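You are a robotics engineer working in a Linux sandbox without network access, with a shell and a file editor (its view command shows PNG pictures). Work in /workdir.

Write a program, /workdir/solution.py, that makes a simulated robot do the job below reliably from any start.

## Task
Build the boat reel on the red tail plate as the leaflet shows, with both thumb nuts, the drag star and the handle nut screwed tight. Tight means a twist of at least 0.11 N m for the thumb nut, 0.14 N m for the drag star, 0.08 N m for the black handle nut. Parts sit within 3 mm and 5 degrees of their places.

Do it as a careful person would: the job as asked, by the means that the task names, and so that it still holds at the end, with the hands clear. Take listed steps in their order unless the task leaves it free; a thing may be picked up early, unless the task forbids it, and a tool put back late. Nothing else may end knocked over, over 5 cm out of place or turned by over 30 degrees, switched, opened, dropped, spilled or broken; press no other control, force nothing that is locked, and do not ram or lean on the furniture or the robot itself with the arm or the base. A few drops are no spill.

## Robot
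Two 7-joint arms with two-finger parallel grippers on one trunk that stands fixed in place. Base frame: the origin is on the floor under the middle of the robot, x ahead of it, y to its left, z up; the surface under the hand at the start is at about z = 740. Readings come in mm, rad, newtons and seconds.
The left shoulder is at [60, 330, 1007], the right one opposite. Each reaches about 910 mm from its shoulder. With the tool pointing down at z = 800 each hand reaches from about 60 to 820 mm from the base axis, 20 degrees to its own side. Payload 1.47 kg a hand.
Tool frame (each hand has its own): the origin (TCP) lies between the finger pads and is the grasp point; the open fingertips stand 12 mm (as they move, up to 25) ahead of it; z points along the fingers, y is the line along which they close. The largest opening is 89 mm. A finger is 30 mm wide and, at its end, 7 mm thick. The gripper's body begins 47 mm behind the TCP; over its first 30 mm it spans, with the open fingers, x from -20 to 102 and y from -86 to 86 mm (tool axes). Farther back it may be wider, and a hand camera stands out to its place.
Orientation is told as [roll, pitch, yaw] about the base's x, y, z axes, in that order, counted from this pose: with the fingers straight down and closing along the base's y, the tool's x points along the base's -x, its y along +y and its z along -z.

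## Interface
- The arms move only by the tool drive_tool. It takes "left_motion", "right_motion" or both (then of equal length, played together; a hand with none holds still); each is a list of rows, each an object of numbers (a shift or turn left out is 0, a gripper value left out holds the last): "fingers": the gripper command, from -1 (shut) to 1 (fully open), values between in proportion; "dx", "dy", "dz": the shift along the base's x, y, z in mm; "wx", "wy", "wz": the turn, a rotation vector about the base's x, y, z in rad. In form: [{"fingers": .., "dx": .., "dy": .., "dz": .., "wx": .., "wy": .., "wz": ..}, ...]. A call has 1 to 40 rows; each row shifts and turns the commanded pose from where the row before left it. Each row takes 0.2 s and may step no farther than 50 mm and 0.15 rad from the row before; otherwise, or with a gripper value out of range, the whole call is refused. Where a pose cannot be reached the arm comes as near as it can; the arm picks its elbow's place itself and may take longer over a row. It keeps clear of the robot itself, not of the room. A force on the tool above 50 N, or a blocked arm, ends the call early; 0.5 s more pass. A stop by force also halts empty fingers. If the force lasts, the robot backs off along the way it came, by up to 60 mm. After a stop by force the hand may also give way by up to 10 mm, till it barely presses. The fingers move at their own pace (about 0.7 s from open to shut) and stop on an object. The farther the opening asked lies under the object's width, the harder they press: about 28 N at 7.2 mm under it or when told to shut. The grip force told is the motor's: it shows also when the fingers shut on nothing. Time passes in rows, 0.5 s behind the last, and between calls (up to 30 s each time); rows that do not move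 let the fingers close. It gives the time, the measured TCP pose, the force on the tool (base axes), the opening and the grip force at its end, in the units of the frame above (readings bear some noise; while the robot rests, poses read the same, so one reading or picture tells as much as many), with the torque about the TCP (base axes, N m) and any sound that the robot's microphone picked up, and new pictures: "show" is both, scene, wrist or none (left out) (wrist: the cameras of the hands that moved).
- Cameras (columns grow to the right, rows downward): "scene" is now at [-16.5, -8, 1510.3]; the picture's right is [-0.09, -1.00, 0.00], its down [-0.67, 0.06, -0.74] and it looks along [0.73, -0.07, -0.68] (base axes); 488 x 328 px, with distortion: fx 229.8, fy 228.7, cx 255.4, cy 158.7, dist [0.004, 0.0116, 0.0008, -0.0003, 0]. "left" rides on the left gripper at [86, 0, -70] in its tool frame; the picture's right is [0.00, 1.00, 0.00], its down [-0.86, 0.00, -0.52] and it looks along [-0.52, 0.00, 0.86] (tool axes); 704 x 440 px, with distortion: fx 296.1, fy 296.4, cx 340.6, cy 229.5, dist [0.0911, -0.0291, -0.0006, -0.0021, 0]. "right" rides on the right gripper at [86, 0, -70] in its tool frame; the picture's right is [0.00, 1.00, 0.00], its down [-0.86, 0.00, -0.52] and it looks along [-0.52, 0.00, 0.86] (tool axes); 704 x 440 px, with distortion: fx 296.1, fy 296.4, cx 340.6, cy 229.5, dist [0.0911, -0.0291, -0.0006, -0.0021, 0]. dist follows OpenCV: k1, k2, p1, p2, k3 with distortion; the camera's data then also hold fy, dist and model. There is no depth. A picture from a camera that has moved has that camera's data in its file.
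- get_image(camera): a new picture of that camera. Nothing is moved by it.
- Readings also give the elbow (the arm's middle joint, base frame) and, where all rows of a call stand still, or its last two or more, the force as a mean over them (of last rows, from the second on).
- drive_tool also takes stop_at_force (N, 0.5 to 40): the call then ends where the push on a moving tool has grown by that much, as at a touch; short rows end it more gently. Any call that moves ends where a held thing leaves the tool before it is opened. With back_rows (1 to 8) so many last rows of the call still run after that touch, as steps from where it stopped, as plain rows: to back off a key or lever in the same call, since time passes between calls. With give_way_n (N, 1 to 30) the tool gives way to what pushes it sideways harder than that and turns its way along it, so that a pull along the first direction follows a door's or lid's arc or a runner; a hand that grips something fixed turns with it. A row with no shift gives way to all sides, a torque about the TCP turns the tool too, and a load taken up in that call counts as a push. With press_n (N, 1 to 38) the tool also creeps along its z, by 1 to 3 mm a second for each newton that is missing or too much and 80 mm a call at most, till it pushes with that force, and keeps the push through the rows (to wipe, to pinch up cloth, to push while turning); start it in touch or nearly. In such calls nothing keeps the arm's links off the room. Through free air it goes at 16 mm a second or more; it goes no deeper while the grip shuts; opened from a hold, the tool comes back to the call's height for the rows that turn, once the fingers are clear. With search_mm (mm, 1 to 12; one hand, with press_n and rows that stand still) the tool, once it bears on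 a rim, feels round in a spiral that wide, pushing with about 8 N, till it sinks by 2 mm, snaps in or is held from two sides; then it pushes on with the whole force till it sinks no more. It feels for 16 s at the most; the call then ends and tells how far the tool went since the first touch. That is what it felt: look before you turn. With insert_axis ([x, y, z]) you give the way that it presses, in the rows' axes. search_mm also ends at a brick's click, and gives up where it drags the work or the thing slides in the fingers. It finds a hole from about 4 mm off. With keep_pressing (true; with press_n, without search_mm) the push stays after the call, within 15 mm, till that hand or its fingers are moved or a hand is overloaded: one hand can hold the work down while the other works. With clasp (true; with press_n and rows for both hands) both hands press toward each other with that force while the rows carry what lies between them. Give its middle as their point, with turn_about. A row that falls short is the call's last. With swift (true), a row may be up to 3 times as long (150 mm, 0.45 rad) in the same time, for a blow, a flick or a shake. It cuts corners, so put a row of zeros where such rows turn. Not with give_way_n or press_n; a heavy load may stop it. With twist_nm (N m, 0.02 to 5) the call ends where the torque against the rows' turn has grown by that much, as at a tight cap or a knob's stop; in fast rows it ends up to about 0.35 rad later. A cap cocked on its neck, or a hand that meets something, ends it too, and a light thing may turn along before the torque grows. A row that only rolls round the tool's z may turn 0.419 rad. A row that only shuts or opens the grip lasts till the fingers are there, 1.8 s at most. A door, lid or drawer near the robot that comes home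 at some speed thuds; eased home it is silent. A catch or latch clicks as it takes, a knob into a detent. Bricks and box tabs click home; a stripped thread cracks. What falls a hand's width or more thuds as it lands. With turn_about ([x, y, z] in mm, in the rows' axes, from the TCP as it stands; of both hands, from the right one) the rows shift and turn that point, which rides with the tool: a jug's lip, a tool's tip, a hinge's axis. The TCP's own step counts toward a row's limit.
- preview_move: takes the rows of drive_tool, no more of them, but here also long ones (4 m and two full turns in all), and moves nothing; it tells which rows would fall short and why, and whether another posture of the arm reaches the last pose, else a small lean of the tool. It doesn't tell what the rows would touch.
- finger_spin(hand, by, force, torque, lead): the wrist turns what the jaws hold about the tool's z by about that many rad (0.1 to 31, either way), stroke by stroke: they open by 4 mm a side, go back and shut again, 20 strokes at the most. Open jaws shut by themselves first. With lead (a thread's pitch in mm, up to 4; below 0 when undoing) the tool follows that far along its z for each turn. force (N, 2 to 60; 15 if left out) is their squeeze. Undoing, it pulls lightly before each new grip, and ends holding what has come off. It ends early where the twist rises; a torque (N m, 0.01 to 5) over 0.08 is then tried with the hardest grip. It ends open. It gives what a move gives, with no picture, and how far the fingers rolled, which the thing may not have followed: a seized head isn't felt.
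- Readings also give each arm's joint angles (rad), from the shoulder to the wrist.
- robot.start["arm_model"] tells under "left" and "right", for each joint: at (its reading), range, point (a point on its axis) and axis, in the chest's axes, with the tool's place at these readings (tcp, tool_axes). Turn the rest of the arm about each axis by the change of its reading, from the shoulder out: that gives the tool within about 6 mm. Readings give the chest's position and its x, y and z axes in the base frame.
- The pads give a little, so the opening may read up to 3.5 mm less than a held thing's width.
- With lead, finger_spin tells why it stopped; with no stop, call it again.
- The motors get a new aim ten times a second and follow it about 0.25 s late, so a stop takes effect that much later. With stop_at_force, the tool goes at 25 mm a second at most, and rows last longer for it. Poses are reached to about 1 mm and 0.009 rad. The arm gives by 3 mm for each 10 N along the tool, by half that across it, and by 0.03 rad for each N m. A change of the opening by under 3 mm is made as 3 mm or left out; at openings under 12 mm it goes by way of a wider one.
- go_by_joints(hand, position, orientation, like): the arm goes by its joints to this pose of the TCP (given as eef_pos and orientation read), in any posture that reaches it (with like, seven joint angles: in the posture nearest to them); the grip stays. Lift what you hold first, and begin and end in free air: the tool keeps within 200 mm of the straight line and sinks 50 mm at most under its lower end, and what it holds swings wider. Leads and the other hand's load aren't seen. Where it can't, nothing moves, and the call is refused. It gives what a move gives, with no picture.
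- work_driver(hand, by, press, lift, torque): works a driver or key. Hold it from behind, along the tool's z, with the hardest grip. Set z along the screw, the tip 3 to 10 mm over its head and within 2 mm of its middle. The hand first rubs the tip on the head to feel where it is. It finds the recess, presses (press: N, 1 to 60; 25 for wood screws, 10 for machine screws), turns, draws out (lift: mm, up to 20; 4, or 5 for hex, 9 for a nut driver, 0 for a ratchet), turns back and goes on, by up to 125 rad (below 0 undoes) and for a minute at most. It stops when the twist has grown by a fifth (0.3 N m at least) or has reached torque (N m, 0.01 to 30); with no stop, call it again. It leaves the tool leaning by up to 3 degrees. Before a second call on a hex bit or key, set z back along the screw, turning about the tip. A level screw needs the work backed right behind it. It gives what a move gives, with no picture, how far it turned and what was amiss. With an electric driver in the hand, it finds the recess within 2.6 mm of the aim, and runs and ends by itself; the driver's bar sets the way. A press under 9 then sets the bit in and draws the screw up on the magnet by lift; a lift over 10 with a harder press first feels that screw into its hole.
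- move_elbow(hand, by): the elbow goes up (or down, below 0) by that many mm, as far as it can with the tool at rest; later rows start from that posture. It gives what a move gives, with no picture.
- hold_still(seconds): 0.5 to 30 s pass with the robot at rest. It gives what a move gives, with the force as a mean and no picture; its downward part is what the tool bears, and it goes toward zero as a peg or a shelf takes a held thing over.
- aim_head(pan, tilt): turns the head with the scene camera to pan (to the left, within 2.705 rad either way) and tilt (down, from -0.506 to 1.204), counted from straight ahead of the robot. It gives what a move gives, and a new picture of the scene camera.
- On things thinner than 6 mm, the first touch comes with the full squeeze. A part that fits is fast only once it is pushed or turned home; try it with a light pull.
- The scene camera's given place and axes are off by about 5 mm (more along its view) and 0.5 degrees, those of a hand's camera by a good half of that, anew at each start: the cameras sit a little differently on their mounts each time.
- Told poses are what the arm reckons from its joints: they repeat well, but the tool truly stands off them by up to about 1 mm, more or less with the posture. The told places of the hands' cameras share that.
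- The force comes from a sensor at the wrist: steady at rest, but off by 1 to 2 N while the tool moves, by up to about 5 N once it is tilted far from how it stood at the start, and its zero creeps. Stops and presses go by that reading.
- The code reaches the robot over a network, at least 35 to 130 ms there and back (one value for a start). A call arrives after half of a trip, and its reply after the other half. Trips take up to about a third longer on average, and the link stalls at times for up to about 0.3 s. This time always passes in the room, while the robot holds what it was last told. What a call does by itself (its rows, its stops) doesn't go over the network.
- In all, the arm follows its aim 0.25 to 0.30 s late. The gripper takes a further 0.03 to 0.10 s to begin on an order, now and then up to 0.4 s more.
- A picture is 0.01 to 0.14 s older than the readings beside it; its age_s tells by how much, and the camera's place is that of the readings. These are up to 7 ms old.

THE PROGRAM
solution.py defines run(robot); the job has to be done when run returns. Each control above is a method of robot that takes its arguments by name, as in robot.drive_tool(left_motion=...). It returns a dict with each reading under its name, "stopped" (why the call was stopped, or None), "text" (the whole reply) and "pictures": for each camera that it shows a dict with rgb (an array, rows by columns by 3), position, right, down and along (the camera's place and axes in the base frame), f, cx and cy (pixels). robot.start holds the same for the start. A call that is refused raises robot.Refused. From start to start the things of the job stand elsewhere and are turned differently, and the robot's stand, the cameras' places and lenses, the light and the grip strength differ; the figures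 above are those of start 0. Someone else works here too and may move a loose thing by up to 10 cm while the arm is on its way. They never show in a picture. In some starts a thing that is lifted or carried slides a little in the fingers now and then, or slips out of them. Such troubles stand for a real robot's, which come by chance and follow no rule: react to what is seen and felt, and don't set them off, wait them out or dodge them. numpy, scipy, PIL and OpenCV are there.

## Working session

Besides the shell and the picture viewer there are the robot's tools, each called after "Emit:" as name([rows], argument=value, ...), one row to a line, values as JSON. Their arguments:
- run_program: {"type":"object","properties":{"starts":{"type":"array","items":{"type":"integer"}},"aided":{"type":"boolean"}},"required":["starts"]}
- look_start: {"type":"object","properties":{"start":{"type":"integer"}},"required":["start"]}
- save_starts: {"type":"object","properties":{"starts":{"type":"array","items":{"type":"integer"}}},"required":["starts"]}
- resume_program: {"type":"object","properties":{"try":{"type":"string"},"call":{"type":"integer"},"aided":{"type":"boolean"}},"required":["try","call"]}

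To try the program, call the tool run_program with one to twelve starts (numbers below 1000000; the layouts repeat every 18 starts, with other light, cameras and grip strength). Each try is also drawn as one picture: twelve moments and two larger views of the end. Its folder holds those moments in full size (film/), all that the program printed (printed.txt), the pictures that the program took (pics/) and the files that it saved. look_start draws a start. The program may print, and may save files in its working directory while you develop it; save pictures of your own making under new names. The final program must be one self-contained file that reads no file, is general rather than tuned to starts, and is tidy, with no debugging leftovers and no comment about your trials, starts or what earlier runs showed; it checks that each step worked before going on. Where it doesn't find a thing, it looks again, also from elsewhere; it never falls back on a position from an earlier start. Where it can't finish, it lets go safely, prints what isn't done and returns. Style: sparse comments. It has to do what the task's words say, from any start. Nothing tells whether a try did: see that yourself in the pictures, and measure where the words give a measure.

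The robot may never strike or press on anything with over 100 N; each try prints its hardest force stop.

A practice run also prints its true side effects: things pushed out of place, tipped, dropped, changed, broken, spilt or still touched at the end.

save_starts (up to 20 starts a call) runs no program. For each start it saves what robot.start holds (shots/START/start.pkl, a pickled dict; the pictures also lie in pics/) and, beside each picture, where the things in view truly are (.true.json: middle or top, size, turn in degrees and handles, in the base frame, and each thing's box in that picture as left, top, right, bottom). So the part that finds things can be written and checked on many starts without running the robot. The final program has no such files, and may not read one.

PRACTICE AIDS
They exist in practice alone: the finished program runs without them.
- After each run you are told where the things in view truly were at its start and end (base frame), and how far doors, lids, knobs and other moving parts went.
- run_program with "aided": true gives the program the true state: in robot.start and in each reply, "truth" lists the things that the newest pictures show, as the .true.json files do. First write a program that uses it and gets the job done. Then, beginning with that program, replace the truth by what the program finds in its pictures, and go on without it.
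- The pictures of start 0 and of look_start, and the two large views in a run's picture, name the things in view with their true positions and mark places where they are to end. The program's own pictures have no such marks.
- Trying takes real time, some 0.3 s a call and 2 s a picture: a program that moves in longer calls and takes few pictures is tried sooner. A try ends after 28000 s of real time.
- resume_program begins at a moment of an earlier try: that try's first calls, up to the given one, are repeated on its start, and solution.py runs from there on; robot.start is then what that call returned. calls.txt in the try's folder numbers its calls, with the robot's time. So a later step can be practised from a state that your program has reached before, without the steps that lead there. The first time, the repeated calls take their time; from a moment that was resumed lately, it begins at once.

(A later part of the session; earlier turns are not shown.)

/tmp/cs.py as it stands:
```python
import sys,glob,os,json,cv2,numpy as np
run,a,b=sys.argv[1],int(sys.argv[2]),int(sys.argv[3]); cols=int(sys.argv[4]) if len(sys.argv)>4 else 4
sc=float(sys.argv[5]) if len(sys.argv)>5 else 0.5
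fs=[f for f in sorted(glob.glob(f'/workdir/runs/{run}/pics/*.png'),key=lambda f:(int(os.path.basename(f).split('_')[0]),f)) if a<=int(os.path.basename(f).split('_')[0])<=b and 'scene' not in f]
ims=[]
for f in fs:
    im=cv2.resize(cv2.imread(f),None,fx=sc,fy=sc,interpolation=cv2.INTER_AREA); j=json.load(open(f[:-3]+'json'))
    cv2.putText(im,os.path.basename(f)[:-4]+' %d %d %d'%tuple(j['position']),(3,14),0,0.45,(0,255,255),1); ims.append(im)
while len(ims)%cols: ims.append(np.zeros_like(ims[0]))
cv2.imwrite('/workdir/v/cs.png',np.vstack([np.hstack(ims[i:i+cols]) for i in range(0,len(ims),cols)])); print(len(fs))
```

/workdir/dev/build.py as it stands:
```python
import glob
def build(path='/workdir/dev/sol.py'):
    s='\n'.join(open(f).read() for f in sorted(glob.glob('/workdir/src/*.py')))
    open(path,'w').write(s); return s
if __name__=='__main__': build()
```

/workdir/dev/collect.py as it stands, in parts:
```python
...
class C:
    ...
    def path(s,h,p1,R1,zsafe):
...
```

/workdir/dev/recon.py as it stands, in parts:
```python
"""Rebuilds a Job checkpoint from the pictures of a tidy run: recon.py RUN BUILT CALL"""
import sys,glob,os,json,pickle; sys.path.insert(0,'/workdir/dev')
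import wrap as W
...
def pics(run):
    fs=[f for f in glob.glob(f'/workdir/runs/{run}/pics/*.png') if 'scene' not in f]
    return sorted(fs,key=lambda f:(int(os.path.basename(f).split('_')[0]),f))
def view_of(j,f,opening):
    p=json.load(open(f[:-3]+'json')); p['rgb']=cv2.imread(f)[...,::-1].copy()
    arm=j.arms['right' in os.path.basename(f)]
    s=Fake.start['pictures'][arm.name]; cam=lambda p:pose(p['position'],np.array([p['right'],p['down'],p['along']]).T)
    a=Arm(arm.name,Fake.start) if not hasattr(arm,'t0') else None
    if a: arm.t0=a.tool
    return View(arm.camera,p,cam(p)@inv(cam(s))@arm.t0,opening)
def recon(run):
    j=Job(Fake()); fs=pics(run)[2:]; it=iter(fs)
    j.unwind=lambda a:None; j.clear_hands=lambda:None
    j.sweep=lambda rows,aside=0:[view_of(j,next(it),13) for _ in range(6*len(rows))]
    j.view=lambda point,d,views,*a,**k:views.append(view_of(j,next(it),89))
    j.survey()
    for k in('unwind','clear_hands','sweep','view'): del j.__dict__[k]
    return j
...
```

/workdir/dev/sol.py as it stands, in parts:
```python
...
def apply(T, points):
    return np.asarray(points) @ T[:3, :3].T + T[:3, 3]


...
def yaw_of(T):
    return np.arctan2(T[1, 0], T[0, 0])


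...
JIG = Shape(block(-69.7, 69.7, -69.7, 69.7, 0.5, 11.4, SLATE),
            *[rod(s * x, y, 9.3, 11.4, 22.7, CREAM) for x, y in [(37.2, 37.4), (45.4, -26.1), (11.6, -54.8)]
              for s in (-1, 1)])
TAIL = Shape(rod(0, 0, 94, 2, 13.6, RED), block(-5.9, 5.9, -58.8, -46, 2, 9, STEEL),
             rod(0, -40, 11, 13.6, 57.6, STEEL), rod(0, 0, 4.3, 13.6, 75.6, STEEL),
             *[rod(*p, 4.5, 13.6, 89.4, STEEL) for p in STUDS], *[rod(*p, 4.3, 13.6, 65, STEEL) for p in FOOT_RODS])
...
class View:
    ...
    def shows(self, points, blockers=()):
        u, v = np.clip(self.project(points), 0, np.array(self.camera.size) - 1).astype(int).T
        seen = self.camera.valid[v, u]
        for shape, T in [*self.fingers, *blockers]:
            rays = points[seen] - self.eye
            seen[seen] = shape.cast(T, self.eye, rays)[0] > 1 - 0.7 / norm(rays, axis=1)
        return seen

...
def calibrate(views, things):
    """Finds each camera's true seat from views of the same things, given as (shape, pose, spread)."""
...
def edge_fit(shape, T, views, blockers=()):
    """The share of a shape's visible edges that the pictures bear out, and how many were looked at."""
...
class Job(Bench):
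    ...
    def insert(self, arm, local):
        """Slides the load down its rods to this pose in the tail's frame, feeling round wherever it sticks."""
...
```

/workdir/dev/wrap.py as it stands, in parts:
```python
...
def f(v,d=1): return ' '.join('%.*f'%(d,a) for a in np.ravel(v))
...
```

```bash
cd /workdir && cat > /tmp/cal.py <<'E'
import sys; sys.path.insert(0,'/workdir/dev')
from recon import *
import sol,time
sol.identify=lambda *a:None
W.note=lambda *a:None
for run in sys.argv[1:]:
    j=recon(run); fs=pics(run)[2:]
    show=lambda t:print(run[4:],t,'tail',W.f(j.tail[:3,3]),'y%.1f'%np.degrees(yaw_of(j.tail)),'jig y%.1f'%np.degrees(yaw_of(j.jig)),'|',' | '.join(W.f(a.camera.fix*[1,1,1,1e3,1e3,1e3,1e3]) for a in j.arms),flush=True)
    show('now ')
    sweep=[view_of(j,f,13) for f in fs[:24]]; close=[view_of(j,f,89) for f in fs[24:32]]
    print('    edges',['%.2f'%edge_fit(TAIL,j.tail,[v],[(JIG,j.jig)])[0] for v in close],['%.2f'%edge_fit(JIG,j.jig,[v],[(TAIL,j.tail)])[0] for v in close])
    near=[v for v in sweep if v.shows(apply(j.jig,JIG.prisms[0].corners)).mean()>0.7]
    for a in j.arms: a.camera.fix=np.zeros(7)
    j.jig,j.tail=calibrate(close+near,[(JIG,j.jig,[3,3,0.3,0.003,0.003,0.02]),(TAIL,j.tail,[3,3,0.3,0.003,0.003,0.03])]); show('+%d  '%len(near))
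    print('    edges',['%.2f'%edge_fit(TAIL,j.tail,[v],[(JIG,j.jig)])[0] for v in close],['%.2f'%edge_fit(JIG,j.jig,[v],[(TAIL,j.tail)])[0] for v in close])
E
(python3 /tmp/cal.py 027_start95 027_start90 027_start97 027_start93 > /tmp/cal1.txt 2>&1 &) ; head -30 alltrue.txt | cut -c1-200; cat dev/data.py | head -30; python3 /tmp/cs.py 027_start95 22 35 4 0.5; sleep 45; cat /tmp/cal1.txt
```

```text
== start 0 [397.3, 236.9, 1070.2] [444.2, -129.0, 999.2] [0.1, -0.0, 1007.1] [-0.093, 0.742]
    black drag washer  [642, -90, 760] [27, 27, 3] yaw -90.0 tilt 0 [759.0, 762.0] 
    black handle nut   [668, -327, 760] [18, 18, 16] yaw 148.0 tilt 0 [752.0, 767.0] 
    brass main gear    [582, 319, 744] [32, 32, 8] yaw 66.0 tilt 0 [740.0, 748.0] 
    brass spacer       [756, -202, 762] [24, 24, 21] yaw 32.0 tilt 0 [752.0, 773.0] 
    bridge plate       [756, 370, 794] [94, 94, 69] yaw -90.0 tilt 0 [760.0, 829.0] 
    crank handle       [745, -295, 769] [18, 97, 34] yaw -90.0 tilt 0 [752.0, 786.0] 
    drag star          [546, -1, 744] [52, 54, 9] yaw 81.0 tilt 0 [740.0, 749.0] 
    drive board        [710, -195, 751] [270, 200, 23] yaw -90.0 tilt 0 [740.0, 763.0] 
    frame pillar       [782, 122, 762] [12, 12, 44] yaw -158.0 tilt 0 [740.0, 784.0] 
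    frame pillar       [847, 340, 762] [12, 12, 44] yaw -47.0 tilt 0 [740.0, 784.0] 
    red side cover     [754, -117, 767] [94, 94, 30] yaw -90.0 tilt 0 [752.0, 782.0] 
    reel foot          [648, 147, 752] [17, 76, 44] yaw -90.0 tilt 112 [734.0, 769.0] 
    steel pinion       [640, 487, 746] [13, 13, 12] yaw -13.0 tilt 0 [740.0, 752.0] 
    thumb nut          [576, -126, 745] [18, 18, 10] yaw 38.0 tilt 0 [740.0, 750.0] 
    thumb nut          [721, -374, 745] [18, 18, 10] yaw -134.0 tilt 0 [740.0, 750.0] 
    yellow spool       [559, 186, 761] [58, 58, 42] yaw 78.0 tilt 0 [740.0, 782.0] 
== start 1 [433.4, 162.9, 1072.7] [356.4, -162.4, 1094.4] [-0.0, 0.1, 1007.0] [-0.042, 0.916]
    black drag washer  [534, -194, 760] [27, 27, 3] yaw -88.0 tilt 0 [759.0, 762.0] 
    black handle nut   [496, -362, 748] [18, 18, 16] yaw -117.0 tilt 0 [740.0, 755.0] 
    brass main gear    [554, 70, 756] [32, 32, 8] yaw 119.0 tilt 0 [752.0, 760.0] 
    brass spacer       [653, -484, 750] [24, 24, 21] yaw -43.0 tilt 0 [740.0, 761.0] 
    bridge plate       [656, 270, 794] [94, 94, 69] yaw -90.0 tilt 0 [760.0, 829.0] 
    crank handle       [643, -396, 769] [18, 97, 34] yaw -88.0 tilt 0 [752.0, 786.0] 
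    drag star          [567, -324, 756] [52, 54, 9] yaw -38.0 tilt 0 [752.0, 761.0] 
    frame board        [610, 195, 758] [270, 200, 36] yaw -90.0 tilt 0 [740.0, 776.0] 
    frame pillar       [477, 183, 762] [12, 12, 44] yaw -27.0 tilt 0 [740.0, 784.0] 
    frame pillar       [701, 132, 774] [12, 12, 44] yaw 155.0 tilt 0 [752.0, 796.0] 
    red side cover     [647, -218, 767] [94, 94, 30] yaw -88.0 tilt 0 [752.0, 782.0] 
    reel foot          [478, 256, 748] [17, 76, 44] yaw 177.0 tilt 90 [740.0, 757.0] 
import sys,pickle; sys.path.insert(0,'/workdir/dev')
import build; build.build()
from sol import *
np.set_printoptions(precision=2,suppress=True,linewidth=200)
from load import load,grid
from rec import stream
RUNS=['007_start%d'%s for s in (1,2,4,5,7,8,9,14,17)]+['006_start13']
def tool_of(r,h): return pose(r[h+'_eef_pos'],Rotation.from_euler('xyz',r[h+'_orientation']).as_matrix()@np.diag([-1.,1,-1]))
def views_of(L,cams=None):
    cams=cams or {}; out=[]; last=None
    for tag,r in L:
        if 't' in r: last=r
        for h,p in r['pictures'].items():
            if h=='scene': continue
            if h not in cams: cams[h]=Camera(p)
            v=View(cams[h],p,tool_of(last,h),last[h+'_gripper_width']); v.tag=tag; v.hand=h; v.truth=r.get('truth',[]); v.r=last; out.append(v)
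    return cams,out
def truths(V,name):
    for v in V:
        for t in v.truth:
            if name in t['name']: return t
def draw(v,items,X=None,w=None,out=440,dots=True):
    im=v.rgb[:,:,::-1]
    if X is None: c=np.array([352,220.]); s=1.; size=(704,440)
    else:
        c=v.project(np.array(X,float)); wp=w*v.focal[0]/((X-v.eye)@v.pose[:3,2]); s=out/2/wp; size=(out,out)
    M=np.array([[s,0,size[0]/2-s*c[0]],[0,s,size[1]/2-s*c[1]]]); im=cv2.warpAffine(im,M,size,flags=cv2.INTER_CUBIC)
    for i,(sh,T) in enumerate(items):
        t=Trace(v,sh,T,items[:i]+items[i+1:],2)
        for p in t.pixels@M[:,:2].T+M[:,2]: cv2.circle(im,tuple((p*16).astype(int)),14 if X is not None else 8,(0,255,0),-1,cv2.LINE_AA,4)
9
start95 now  tail 589.6 -49.5 752.2 y1.2 jig y1.2 | -0.4 1.4 1.1 -4.1 11.3 -6.8 -1.0 | -3.2 -2.2 0.7 -3.0 17.9 -26.0 -5.4
    edges ['0.84', '0.60', '0.74', '0.74', '0.75', '0.57', '0.66', '0.83'] ['0.86', '0.59', '0.82', '0.81', '0.77', '0.56', '0.69', '0.81']
start95 +3   tail 589.7 -49.5 752.5 y0.3 jig y0.4 | 1.5 1.0 -0.8 -6.6 0.1 -1.5 9.4 | -1.4 -2.2 -0.0 -2.5 7.1 -11.6 -3.5
    edges ['0.84', '0.62', '0.70', '0.68', '0.64', '0.57', '0.54', '0.77'] ['0.86', '0.75', '0.78', '0.69', '0.65', '0.59', '0.49', '0.80']
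start90 now  tail 688.5 50.0 753.2 y0.1 jig y0.1 | -0.2 -0.8 0.8 -4.0 5.3 -7.1 -0.8 | -0.8 3.2 2.1 2.8 2.9 1.9 -4.7
    edges ['0.73', '0.76', '0.76', '0.79', '0.72', '0.60', '0.48', '0.76'] ['0.80', '0.81', '0.70', '0.78', '0.84', '0.62', '0.62', '0.76']
start90 +3   tail 688.4 50.1 753.9 y-0.1 jig y-0.1 | -0.4 -0.0 0.9 -2.8 6.2 -3.6 -3.1 | -0.8 3.2 1.7 1.7 2.5 6.5 -4.8
    edges ['0.70', '0.72', '0.75', '0.77', '0.72', '0.61', '0.54', '0.76'] ['0.79', '0.79', '0.70', '0.76', '0.80', '0.65', '0.63', '0.76']
start97 now  tail 639.3 -99.2 751.8 y0.1 jig y0.1 | -1.5 -3.1 -4.1 -5.2 5.8 1.8 -3.8 | -2.0 0.7 -1.2 -10.4 -2.7 0.7 4.8
    edges ['0.77', '0.76', '0.82', '0.66', '0.76', '0.79', '0.76', '0.77'] ['0.85', '0.80', '0.80', '0.61', '0.84', '0.82', '0.86', '0.81']
start97 +6   tail 639.2 -99.2 752.0 y0.1 jig y0.1 | -1.0 -2.3 -5.1 -1.9 3.7 0.1 2.6 | -1.8 1.3 -1.1 -8.2 -3.5 0.6 3.5
    edges ['0.76', '0.77', '0.81', '0.63', '0.76', '0.79', '0.76', '0.77'] ['0.82', '0.83', '0.79', '0.59', '0.84', '0.81', '0.85', '0.81']
start93 now  tail 689.4 0.6 752.7 y0.3 jig y0.3 | -2.0 -2.2 2.1 -5.5 7.5 0.0 1.3 | 1.8 -0.7 4.7 -4.2 2.7 2.8 4.5
    edges ['0.82', '0.83', '0.85', '0.80', '0.79', '0.81', '0.81', '0.84'] ['0.87', '0.83', '0.82', '0.82', '0.87', '0.85', '0.77', '0.89']
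start93 +2   tail 689.4 0.6 752.6 y0.3 jig y0.3 | -2.0 -2.1 2.5 -4.2 7.2 -0.6 -0.0 | 2.0 -0.6 5.1 -2.8 1.5 3.3 2.8
    edges ['0.81', '0.82', '0.86', '0.80', '0.79', '0.81', '0.80', '0.84'] ['0.86', '0.83', '0.83', '0.82', '0.87', '0.85', '0.78', '0.88']
```

View /workdir/v/cs.png

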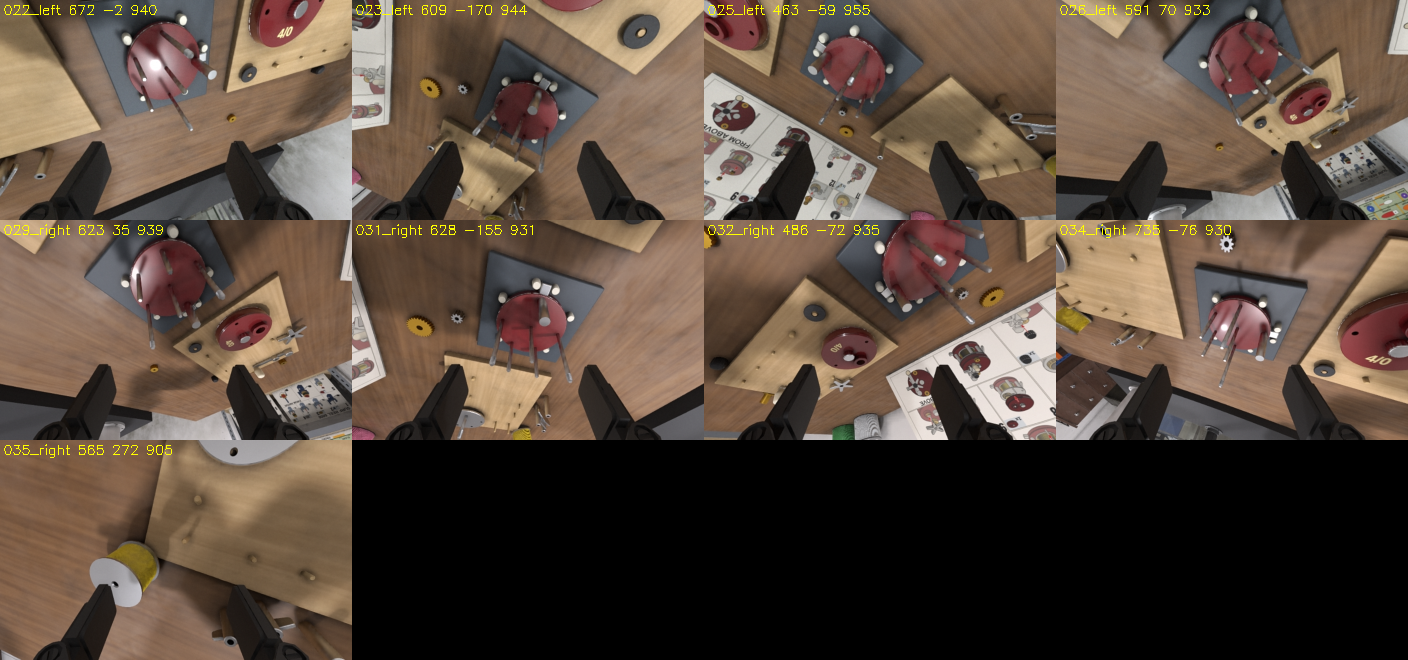

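```bash
cd /workdir; ls; wc -l src/*
```

```text
alltrue.txt
dev
pics
runs
shots
solution.py
src
start0
v
  209 src/a_geometry.py
  109 src/b_models.py
  214 src/c_vision.py
  258 src/d_finding.py
  177 src/e_arms.py
  266 src/f_plans.py
  220 src/g_bench.py
  379 src/h_job.py
 1832 total
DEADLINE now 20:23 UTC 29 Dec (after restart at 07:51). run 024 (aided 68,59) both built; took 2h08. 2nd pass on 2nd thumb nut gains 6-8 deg
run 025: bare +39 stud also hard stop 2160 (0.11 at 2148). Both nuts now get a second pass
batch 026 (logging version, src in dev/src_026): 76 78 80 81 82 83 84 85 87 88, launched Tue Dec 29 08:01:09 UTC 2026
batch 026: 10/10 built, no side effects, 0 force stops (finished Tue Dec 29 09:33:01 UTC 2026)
tidy final copied to solution.py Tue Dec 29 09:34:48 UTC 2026; batch 027 = 90 91 92 93 95 97 104 107 94 99
batch 027 (tidy): 7/10; FAIL 90 (cap nut out of reach), 95 (cap nut can't be found), 97 (bridge dropped at 512,465, not noticed)
[ctx10] resume late in a run costs ~45 min (027_start95@617 cached, dev/recon.py rebuilds ck from pics). Fixes: holding opens fingers, route slants, on-reel search
```

```bash
cd /workdir; cat src/a_geometry.py src/b_models.py
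```

```text
"""Builds the boat reel on its tail plate with two arms, guided by the hand cameras and by touch."""
import copy
import itertools
from collections import namedtuple
from functools import cached_property, partial

import cv2
import numpy as np
from numpy import pi
from numpy.linalg import inv, norm
from scipy.spatial import KDTree
from scipy.spatial.transform import Rotation

TABLE = 740.0
BOARD = 12.0
UP = np.array([0.0, 0.0, 1.0])


# ---------------------------------------------------------------- poses

def pose(place=(0, 0, 0), axes=np.eye(3)):
    T = np.eye(4)
    T[:3, :3], T[:3, 3] = axes, place
    return T


def shift(x=0.0, y=0.0, z=0.0):
    return pose((x, y, z))


def turn(x=0.0, y=0.0, z=0.0):
    return pose(axes=cv2.Rodrigues(np.array([x, y, z], float))[0])


def apply(T, points):
    return np.asarray(points) @ T[:3, :3].T + T[:3, 3]


def turn_of(T):
    return Rotation.from_matrix(T[:3, :3]).as_rotvec()


def twist_of(T):
    return np.r_[T[:3, 3], turn_of(T)]


def from_twist(twist):
    return shift(*twist[:3]) @ turn(*twist[3:])


def about(point, T):
    return shift(*point) @ T @ shift(*-np.asarray(point))


def yaw_of(T):
    return np.arctan2(T[1, 0], T[0, 0])


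def tilt_of(T):
    return np.arccos(np.clip(T[2, 2], -1, 1))


def wrap(angle):
    return (angle + pi) % (2 * pi) - pi


def ramp(x, zero, one):
    return np.clip((x - zero) / (one - zero), 0, 1)


def unit(v):
    return v / np.maximum(norm(v, axis=-1, keepdims=True), 1e-9)


# ---------------------------------------------------------------- shapes

STEEL, BRASS, BLACK, RED, CREAM, SLATE, PINE, HOLE = COLOURS = range(8)
DIRECTIONS = np.array([[np.sqrt(1 - z * z) * np.cos(2.4 * i), np.sqrt(1 - z * z) * np.sin(2.4 * i), z]
                       for i, z in enumerate(np.linspace(-0.99, 0.99, 120))])


class Prism:
    """A convex outline (anticlockwise) drawn out from z0 to z1."""

    def __init__(self, outline, z0, z1, colour, T=np.eye(4)):
        a = np.array(outline, float)
        b = np.roll(a, -1, 0)
        n = len(a)
        along = np.c_[unit(b - a), np.zeros(n)]
        out = np.cross(along, UP)
        heights = np.linspace(z0, z1, int((z1 - z0) / 2) + 3)[1:-1]
        edges, skin = [], []
        for i in range(n):
            length = norm(b[i] - a[i])
            count = max(1, round(length / 2))
            for u in (np.arange(count) + 0.5) / count:
                x, y = a[i] + u * (b[i] - a[i])
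                edges += [[(x, y, z0), along[i], out[i], -UP], [(x, y, z1), along[i], out[i], UP]]
                skin += [[x, y, z, *out[i], length / count * (z1 - z0) / len(heights)] for z in heights]
            edges += [[(*a[i], z), UP, out[i - 1], out[i]] for z in heights]
        step = np.clip(np.ptp(a, axis=0).min() / 6, 1, 3)
        grid = np.mgrid[a[:, 0].min() + step / 2:a[:, 0].max():step, a[:, 1].min() + step / 2:a[:, 1].max():step]
        grid = grid.reshape(2, -1).T
        limits = (out[:, :2] * a).sum(1)
        for x, y in grid[(grid @ out[:, :2].T < limits).all(1)]:
            skin += [[x, y, z0, 0, 0, -1, step ** 2], [x, y, z1, 0, 0, 1, step ** 2]]
        R = T[:3, :3]
        skin = np.array(skin)
        self.colour = colour
        self.corners = apply(T, np.r_[np.c_[a, np.full(n, z0)], np.c_[a, np.full(n, z1)]])
        self.normals = np.r_[out, [UP, -UP]] @ R.T
        self.limits = np.r_[limits, z1, -z0] + self.normals @ T[:3, 3]
        self.edges = np.array(edges) @ R.T
        self.edges[:, 0] += T[:3, 3]
        self.skin = np.c_[apply(T, skin[:, :3]), skin[:, 3:6] @ R.T, skin[:, 6]]

    def holds(self, points):
        return (points @ self.normals.T < self.limits).all(1)


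def rod(x, y, diameter, z0, z1, colour):
    n = 2 * int(7 + diameter / 4)
    angles = np.arange(n) * 2 * pi / n
    radius = diameter / (1 + np.cos(pi / n))
    return Prism(np.c_[x + radius * np.cos(angles), y + radius * np.sin(angles)], z0, z1, colour)


def bore(x, y, diameter, z0, z1):
    return rod(x, y, diameter, z0 - 0.05, z1 + 0.05, HOLE)


def block(x0, x1, y0, y1, z0, z1, colour):
    return Prism([(x0, y0), (x1, y0), (x1, y1), (x0, y1)], z0, z1, colour)


class Shape:
    """A union of prisms, with samples of its edges (point, direction, two face normals) and of its skin."""

    def __init__(self, *prisms):
        self.prisms = prisms
        self.normals = np.concatenate([p.normals for p in prisms]).astype(np.float32)
        self.limits = np.concatenate([p.limits for p in prisms]).astype(np.float32)
        self.firsts = np.cumsum([0] + [len(p.limits) for p in prisms[:-1]])
        self.colours = np.array([p.colour for p in prisms])
        self.corners = np.concatenate([p.corners for p in prisms if p.colour != HOLE])
        self.centre = (self.corners.min(0) + self.corners.max(0)) / 2
        self.radius = norm(self.corners - self.centre, axis=1).max()
        edges, skin, owners = [], [], []
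        for i, p in enumerate(prisms):
            e, s = p.edges, p.skin
            across = 0.2 * (e[:, 2] - e[:, 3])
            for q in prisms:
                if q is not p:
                    buried = q.holds(e[:, 0] + 0.02 * (e[:, 2] + e[:, 3]))
                    if q.colour == p.colour:
                        buried |= q.holds(e[:, 0] + across) | q.holds(e[:, 0] - across)
                    e, across = e[~buried], across[~buried]
                    s = s[~q.holds(s[:, :3] + (0.02 if prisms.index(q) > i else -0.02) * s[:, 3:6])]
            edges.append(e)
            owners.append(np.full(len(e), i))
            skin.append(np.c_[s, np.full(len(s), p.colour)])
        mix = np.random.default_rng(0).permutation
        order = mix(sum(map(len, edges)))
        self.edges, self.owners = np.concatenate(edges)[order], np.concatenate(owners)[order]
        self.skin = mix(np.concatenate(skin))
        self.mouths = []
        for p in prisms:
            low, high = p.corners.min(0), p.corners.max(0)
            for z, side in [(low[2], -1), (high[2], 1)] * (p.colour == HOLE):
                middle = np.r_[(low + high)[:2] / 2, z]
                if not any(q.holds(middle[None])[0] for q in prisms if q is not p):
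                    self.mouths.append((middle, (high - low)[0] / 2, side))

    @cached_property
    def cloud(self):
        """Points all over the shape, to keep clear of."""
        points = np.r_[self.edges[:, 0], self.skin[:, :3]]
        cells = np.round(points / (10 if self.radius > 200 else 2))
        return points[np.unique(cells, axis=0, return_index=True)[1]]

    @cached_property
    def patches(self):
        """An even spread of skin samples, and the area that each shows toward each of DIRECTIONS."""
        skin = self.skin[(self.skin[:, 7] != HOLE) | (abs(self.skin[:, 5]) > 0.5)]
        keys = np.c_[skin[:, :3], 0.3 * self.radius * skin[:, 3:6], 99 * (skin[:, 7] == HOLE)]
        gap, owner, chosen = np.full(len(skin), np.inf), np.zeros(len(skin), int), []
        for k in range(220):
            distance = norm(keys - keys[gap.argmax()], axis=1)
            owner[distance < gap], gap = k, np.minimum(gap, distance)
        for k in np.unique(owner):
            group = np.flatnonzero(owner == k)
            chosen.append(group[norm(keys[group] - keys[group].mean(0), axis=1).argmin()])
        area = np.bincount(owner, skin[:, 6] * np.where(skin[:, 7] == HOLE, 3, 1))[owner[chosen]]
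        seen = [self.cast(np.eye(4), eye, skin[chosen, :3] - eye)[0] > 0.999 for eye in 1000 * DIRECTIONS]
        return skin[chosen].astype(np.float32), (np.array(seen) * area).astype(np.float32)

    def cast(self, T, eye, rays):
        """Where each ray (as a share of its length) first meets the shape, and the colour there."""
        depth, colour = np.full(len(rays), np.inf), np.full(len(rays), -1)
        eye, rays = apply(inv(T), eye), rays @ T[:3, :3]
        near = norm(np.cross(unit(rays), self.centre - eye), axis=1) < self.radius
        if near.any():
            rate = self.normals @ rays[near].T.astype(np.float32) + np.float32(1e-9)
            t = (self.limits - self.normals @ eye.astype(np.float32))[:, None] / rate
            enter = np.maximum.reduceat(np.where(rate < 0, t, -np.inf), self.firsts)
            leave = np.minimum.reduceat(np.where(rate > 0, t, np.inf), self.firsts)
            enter[(enter > leave) | (enter < 0)] = np.inf
            depth[near], colour[near] = enter.min(0), self.colours[enter.argmin(0)]
        return depth, np.where(np.isinf(depth), -1, colour)

# ---------------------------------------------------------------- the kit, in mm, each part as it sits in the reel

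STUDS = [(-39.0, 0.0), (39.0, 0.0)]
FOOT_RODS = [(-18.0, 34.6), (18.0, 34.6)]
SHAFT = (0.0, -23.0)
KNOB = (-51.0, 0.0)

JIG = Shape(block(-69.7, 69.7, -69.7, 69.7, 0.5, 11.4, SLATE),
            *[rod(s * x, y, 9.3, 11.4, 22.7, CREAM) for x, y in [(37.2, 37.4), (45.4, -26.1), (11.6, -54.8)]
              for s in (-1, 1)])
TAIL = Shape(rod(0, 0, 94, 2, 13.6, RED), block(-5.9, 5.9, -58.8, -46, 2, 9, STEEL),
             rod(0, -40, 11, 13.6, 57.6, STEEL), rod(0, 0, 4.3, 13.6, 75.6, STEEL),
             *[rod(*p, 4.5, 13.6, 89.4, STEEL) for p in STUDS], *[rod(*p, 4.3, 13.6, 65, STEEL) for p in FOOT_RODS])
SPOOL = Shape(rod(0, 0, 58.4, 0.5, 2, STEEL), rod(0, 0, 50.6, 2, 40.5, BRASS), rod(0, 0, 58.4, 40.5, 42, STEEL),
              bore(0, 0, 7, 0.5, 42))
FOOT = Shape(rod(-18, 0, 10.6, 0, 44, STEEL), rod(18, 0, 10.6, 0, 44, STEEL), block(-17, 17, 4, 8.5, 4, 40, STEEL),
             Prism([(-38, 18), (-28, 14.8), (-12, 13), (12, 13), (28, 14.8), (38, 18),
                    (38, 26), (28, 29.2), (12, 31), (-12, 31), (-28, 29.2), (-38, 26)], -11.5, -8.5, STEEL, turn(x=pi / 2)),
             bore(-18, 0, 5.1, 0, 44), bore(18, 0, 5.1, 0, 44))
PILLAR = Shape(rod(0, 0, 11.8, 0, 43.7, STEEL), bore(0, 0, 5.1, 0, 43.7))
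BRIDGE = Shape(rod(0, 0, 94, 0.8, 3.6, STEEL), rod(*SHAFT, 7.5, 3.6, 48, STEEL), rod(*SHAFT, 5.5, 48, 69, STEEL),
               *[bore(*p, 4.8, 0.8, 3.6) for p in [(0, 0)] + STUDS + FOOT_RODS])
PINION = Shape(rod(0, 0, 13.4, 0, 12, STEEL), bore(0, 0, 4.8, 0, 12))
GEAR = Shape(rod(0, 0, 31.6, 0, 8, BRASS), bore(0, 0, 8, 0, 8))
WASHER = Shape(rod(0, 0, 26.8, 0.3, 2.6, BLACK), bore(0, 0, 8, 0.3, 2.6))
SPACER = Shape(rod(0, 0, 24.2, 0, 2, BRASS), rod(0, 0, 14.2, 2, 21, BRASS), bore(0, 0, 8, 0, 21))
COVER = Shape(rod(0, 0, 93.6, 0, 19.6, RED), rod(*SHAFT, 24.3, 19.6, 28.5, RED), rod(0, 3.7, 16.4, 19.6, 30, STEEL),
              bore(*SHAFT, 15, 0, 28.5), *[bore(*p, 4.8, 0, 19.6) for p in STUDS])
THUMB_NUT = Shape(rod(0, 0, 17.6, 0, 9.5, BRASS), bore(0, 0, 4.9, 0, 9.5))
STAR = Shape(*[Prism([(0, -5.5), (27.5, -2.9), (27.5, 2.9), (0, 5.5)], 0.3, 8.7, STEEL, turn(z=0.4 * pi * k))
               for k in range(5)], rod(0, 0, 18.6, 0.3, 8.7, STEEL), bore(0, 0, 8, 0.3, 8.7))
CRANK = Shape(rod(0, 0, 16, 0, 10.4, STEEL), rod(28, 0, 18, 0, 11, STEEL), block(-55, 28, -5.2, 5.2, 0, 4.6, STEEL),
              rod(*KNOB, 17, 6, 33.5, CREAM), bore(0, 0, 6, 0, 10.4))
CAP_NUT = Shape(rod(0, 0, 17.3, 0, 12, BLACK), rod(0, 0, 12.5, 12, 14.8, BLACK), bore(0, 0, 5.8, 0, 5))
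STAND = Shape(JIG.prisms[0], rod(0, 0, 94, 14, 25.6, RED))
LEAFLET = Shape(Prism([(-96.5, 0), (96.5, 0), (0, 265)], -210, 210, CREAM, turn(x=pi / 2)))
LEAFLET_ROOM = Shape(Prism([(-101, 0), (101, 0), (5, 275), (-5, 275)], -220, 220, CREAM, turn(x=pi / 2)))


def plank(pegs, top):
    return Shape(block(-100, 100, -135, 135, 0, BOARD, PINE), *[rod(*p, 4.5, BOARD, top, PINE) for p in pegs])


PLANKS = {1: plank([(47, -19), (47, -85), (-32, 93), (-70, 93), (-70, 27), (-68, -13)], 36),
          -1: plank([(58, -15), (-68, 53), (-68, -3), (-68, -53), (-68, -103)], 23)}


# least: the twist asked for; twist: the one aimed at; clear: how far the fingertips stay over the nut's seat
Thread = namedtuple("Thread", "turns travel least twist clear", defaults=[-np.inf])


class Part:
    """A part, its seat on the tail plate and the line along its z where the pads may bear."""

    def __init__(self, name, shape, seat, tip, grip, width, closing=None, spins=0, flips=False, thread=None):
        self.name, self.shape, self.seat = name, shape, shift(*seat)
        self.tip = tip              # height of the rod's tip that it goes over
        self.rise = tip - seat[2] + 8       # a height over its seat from which it is clear of that tip
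        self.grip = grip            # x, y, lowest z, highest z
        self.width = width
        self.closing = closing      # directions that it may be gripped along; None for any
        self.spins = spins          # how many turns about z look alike; 0 for all
        self.flips = flips          # whether either end may be up
        self.thread = thread
        self.pace = 2 * pi / len(closing) if spins == 5 else 0.01     # the turn from one grip on it to the next
        self.blind = len(shape.mouths) == 1
        self.colour = np.bincount(shape.skin[:, 7].astype(int), shape.skin[:, 6]).argmax()
        base = norm(shape.prisms[0].corners[:, :2], axis=1).max()
        self.settles = 0 if spins == 1 else max(np.degrees(np.arctan2(base, shape.centre[2])) - 16, 0)   # from this tilt
        self.flip = about(shape.centre, turn(y=pi))
        self.pose = None

    def fills(self, opening):
        """Whether fingers that shut to this opening hold the part; a star is narrower across three of its tips."""
        return -(8 if self.shape is STAR else 4) < opening - self.width < 4

    def grip_frame(self, closing):
        """The frame on the grip line whose y is this closing direction; a star is held by two of its tips."""
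        frame = shift(*self.grip[:2]) @ turn(z=closing - pi / 2)
        return frame @ shift(x=6.5 * np.sin(5 * closing)) if self.shape is STAR else frame

    def alike(self, A, B):
        """Whether two poses are much the same but for the part's symmetries."""
        if norm(apply(A, self.shape.centre) - apply(B, self.shape.centre)) > 5:
            return False
        T = inv(A) @ B
        if self.flips and T[2, 2] < 0:
            T = T @ self.flip
        return tilt_of(T) < 0.3 and (not self.spins or abs(wrap(yaw_of(T) * self.spins)) < 0.3 * self.spins)


def kit():
    star_sides = pi / 2 + pi / 5 * np.arange(10)
    return [Part("spool", SPOOL, (0, 0, 14), 76, (0, 0, 28, 42), 58, flips=True),
            Part("foot", FOOT, (0, 34.6, 14), 65, (0, 0, 0, 44), 46.6, [0, pi], 1, True),
            *[Part("pillar", PILLAR, (*p, 14), 90, (0, 0, 0, 44), 12, flips=True) for p in STUDS[::-1]],
            Part("bridge plate", BRIDGE, (0, 0, 58), 90, (*SHAFT, 8, 46), 7.5, spins=1),
            Part("pinion", PINION, (0, 0, 62), 76, (0, 0, 0, 12), 13.4, flips=True),
            Part("main gear", GEAR, (*SHAFT, 62), 127, (0, 0, 0, 8), 32, flips=True),
            Part("drag washer", WASHER, (*SHAFT, 70), 127, (0, 0, 0, 3), 27, flips=True),
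            Part("spacer", SPACER, (*SHAFT, 73), 127, (0, 0, 5, 21), 14.2),
            Part("side cover", COVER, (0, 0, 62), 127, (*SHAFT, 20, 29), 24.5, spins=1),
            *[Part("thumb nut", THUMB_NUT, (*p, 82), 90, (0, 0, 0, 9.5), 18, flips=True,
                   thread=Thread(6, 4.7, 0.11, 0.2)) for p in STUDS[::-1]],
            Part("drag star", STAR, (*SHAFT, 94), 127, (0, 0, 0, 9), 54, star_sides, 5, True,
                 Thread(6, 7.5, 0.14, 0.21)),
            Part("crank", CRANK, (*SHAFT, 106), 127, (0, 0, 2, 11), 16, [pi / 2, -pi / 2], 1),
            Part("handle nut", CAP_NUT, (*SHAFT, 117), 127, (0, 0, 0, 12), 17.6, thread=Thread(7, 8, 0.08, 0.16, 6))]
```

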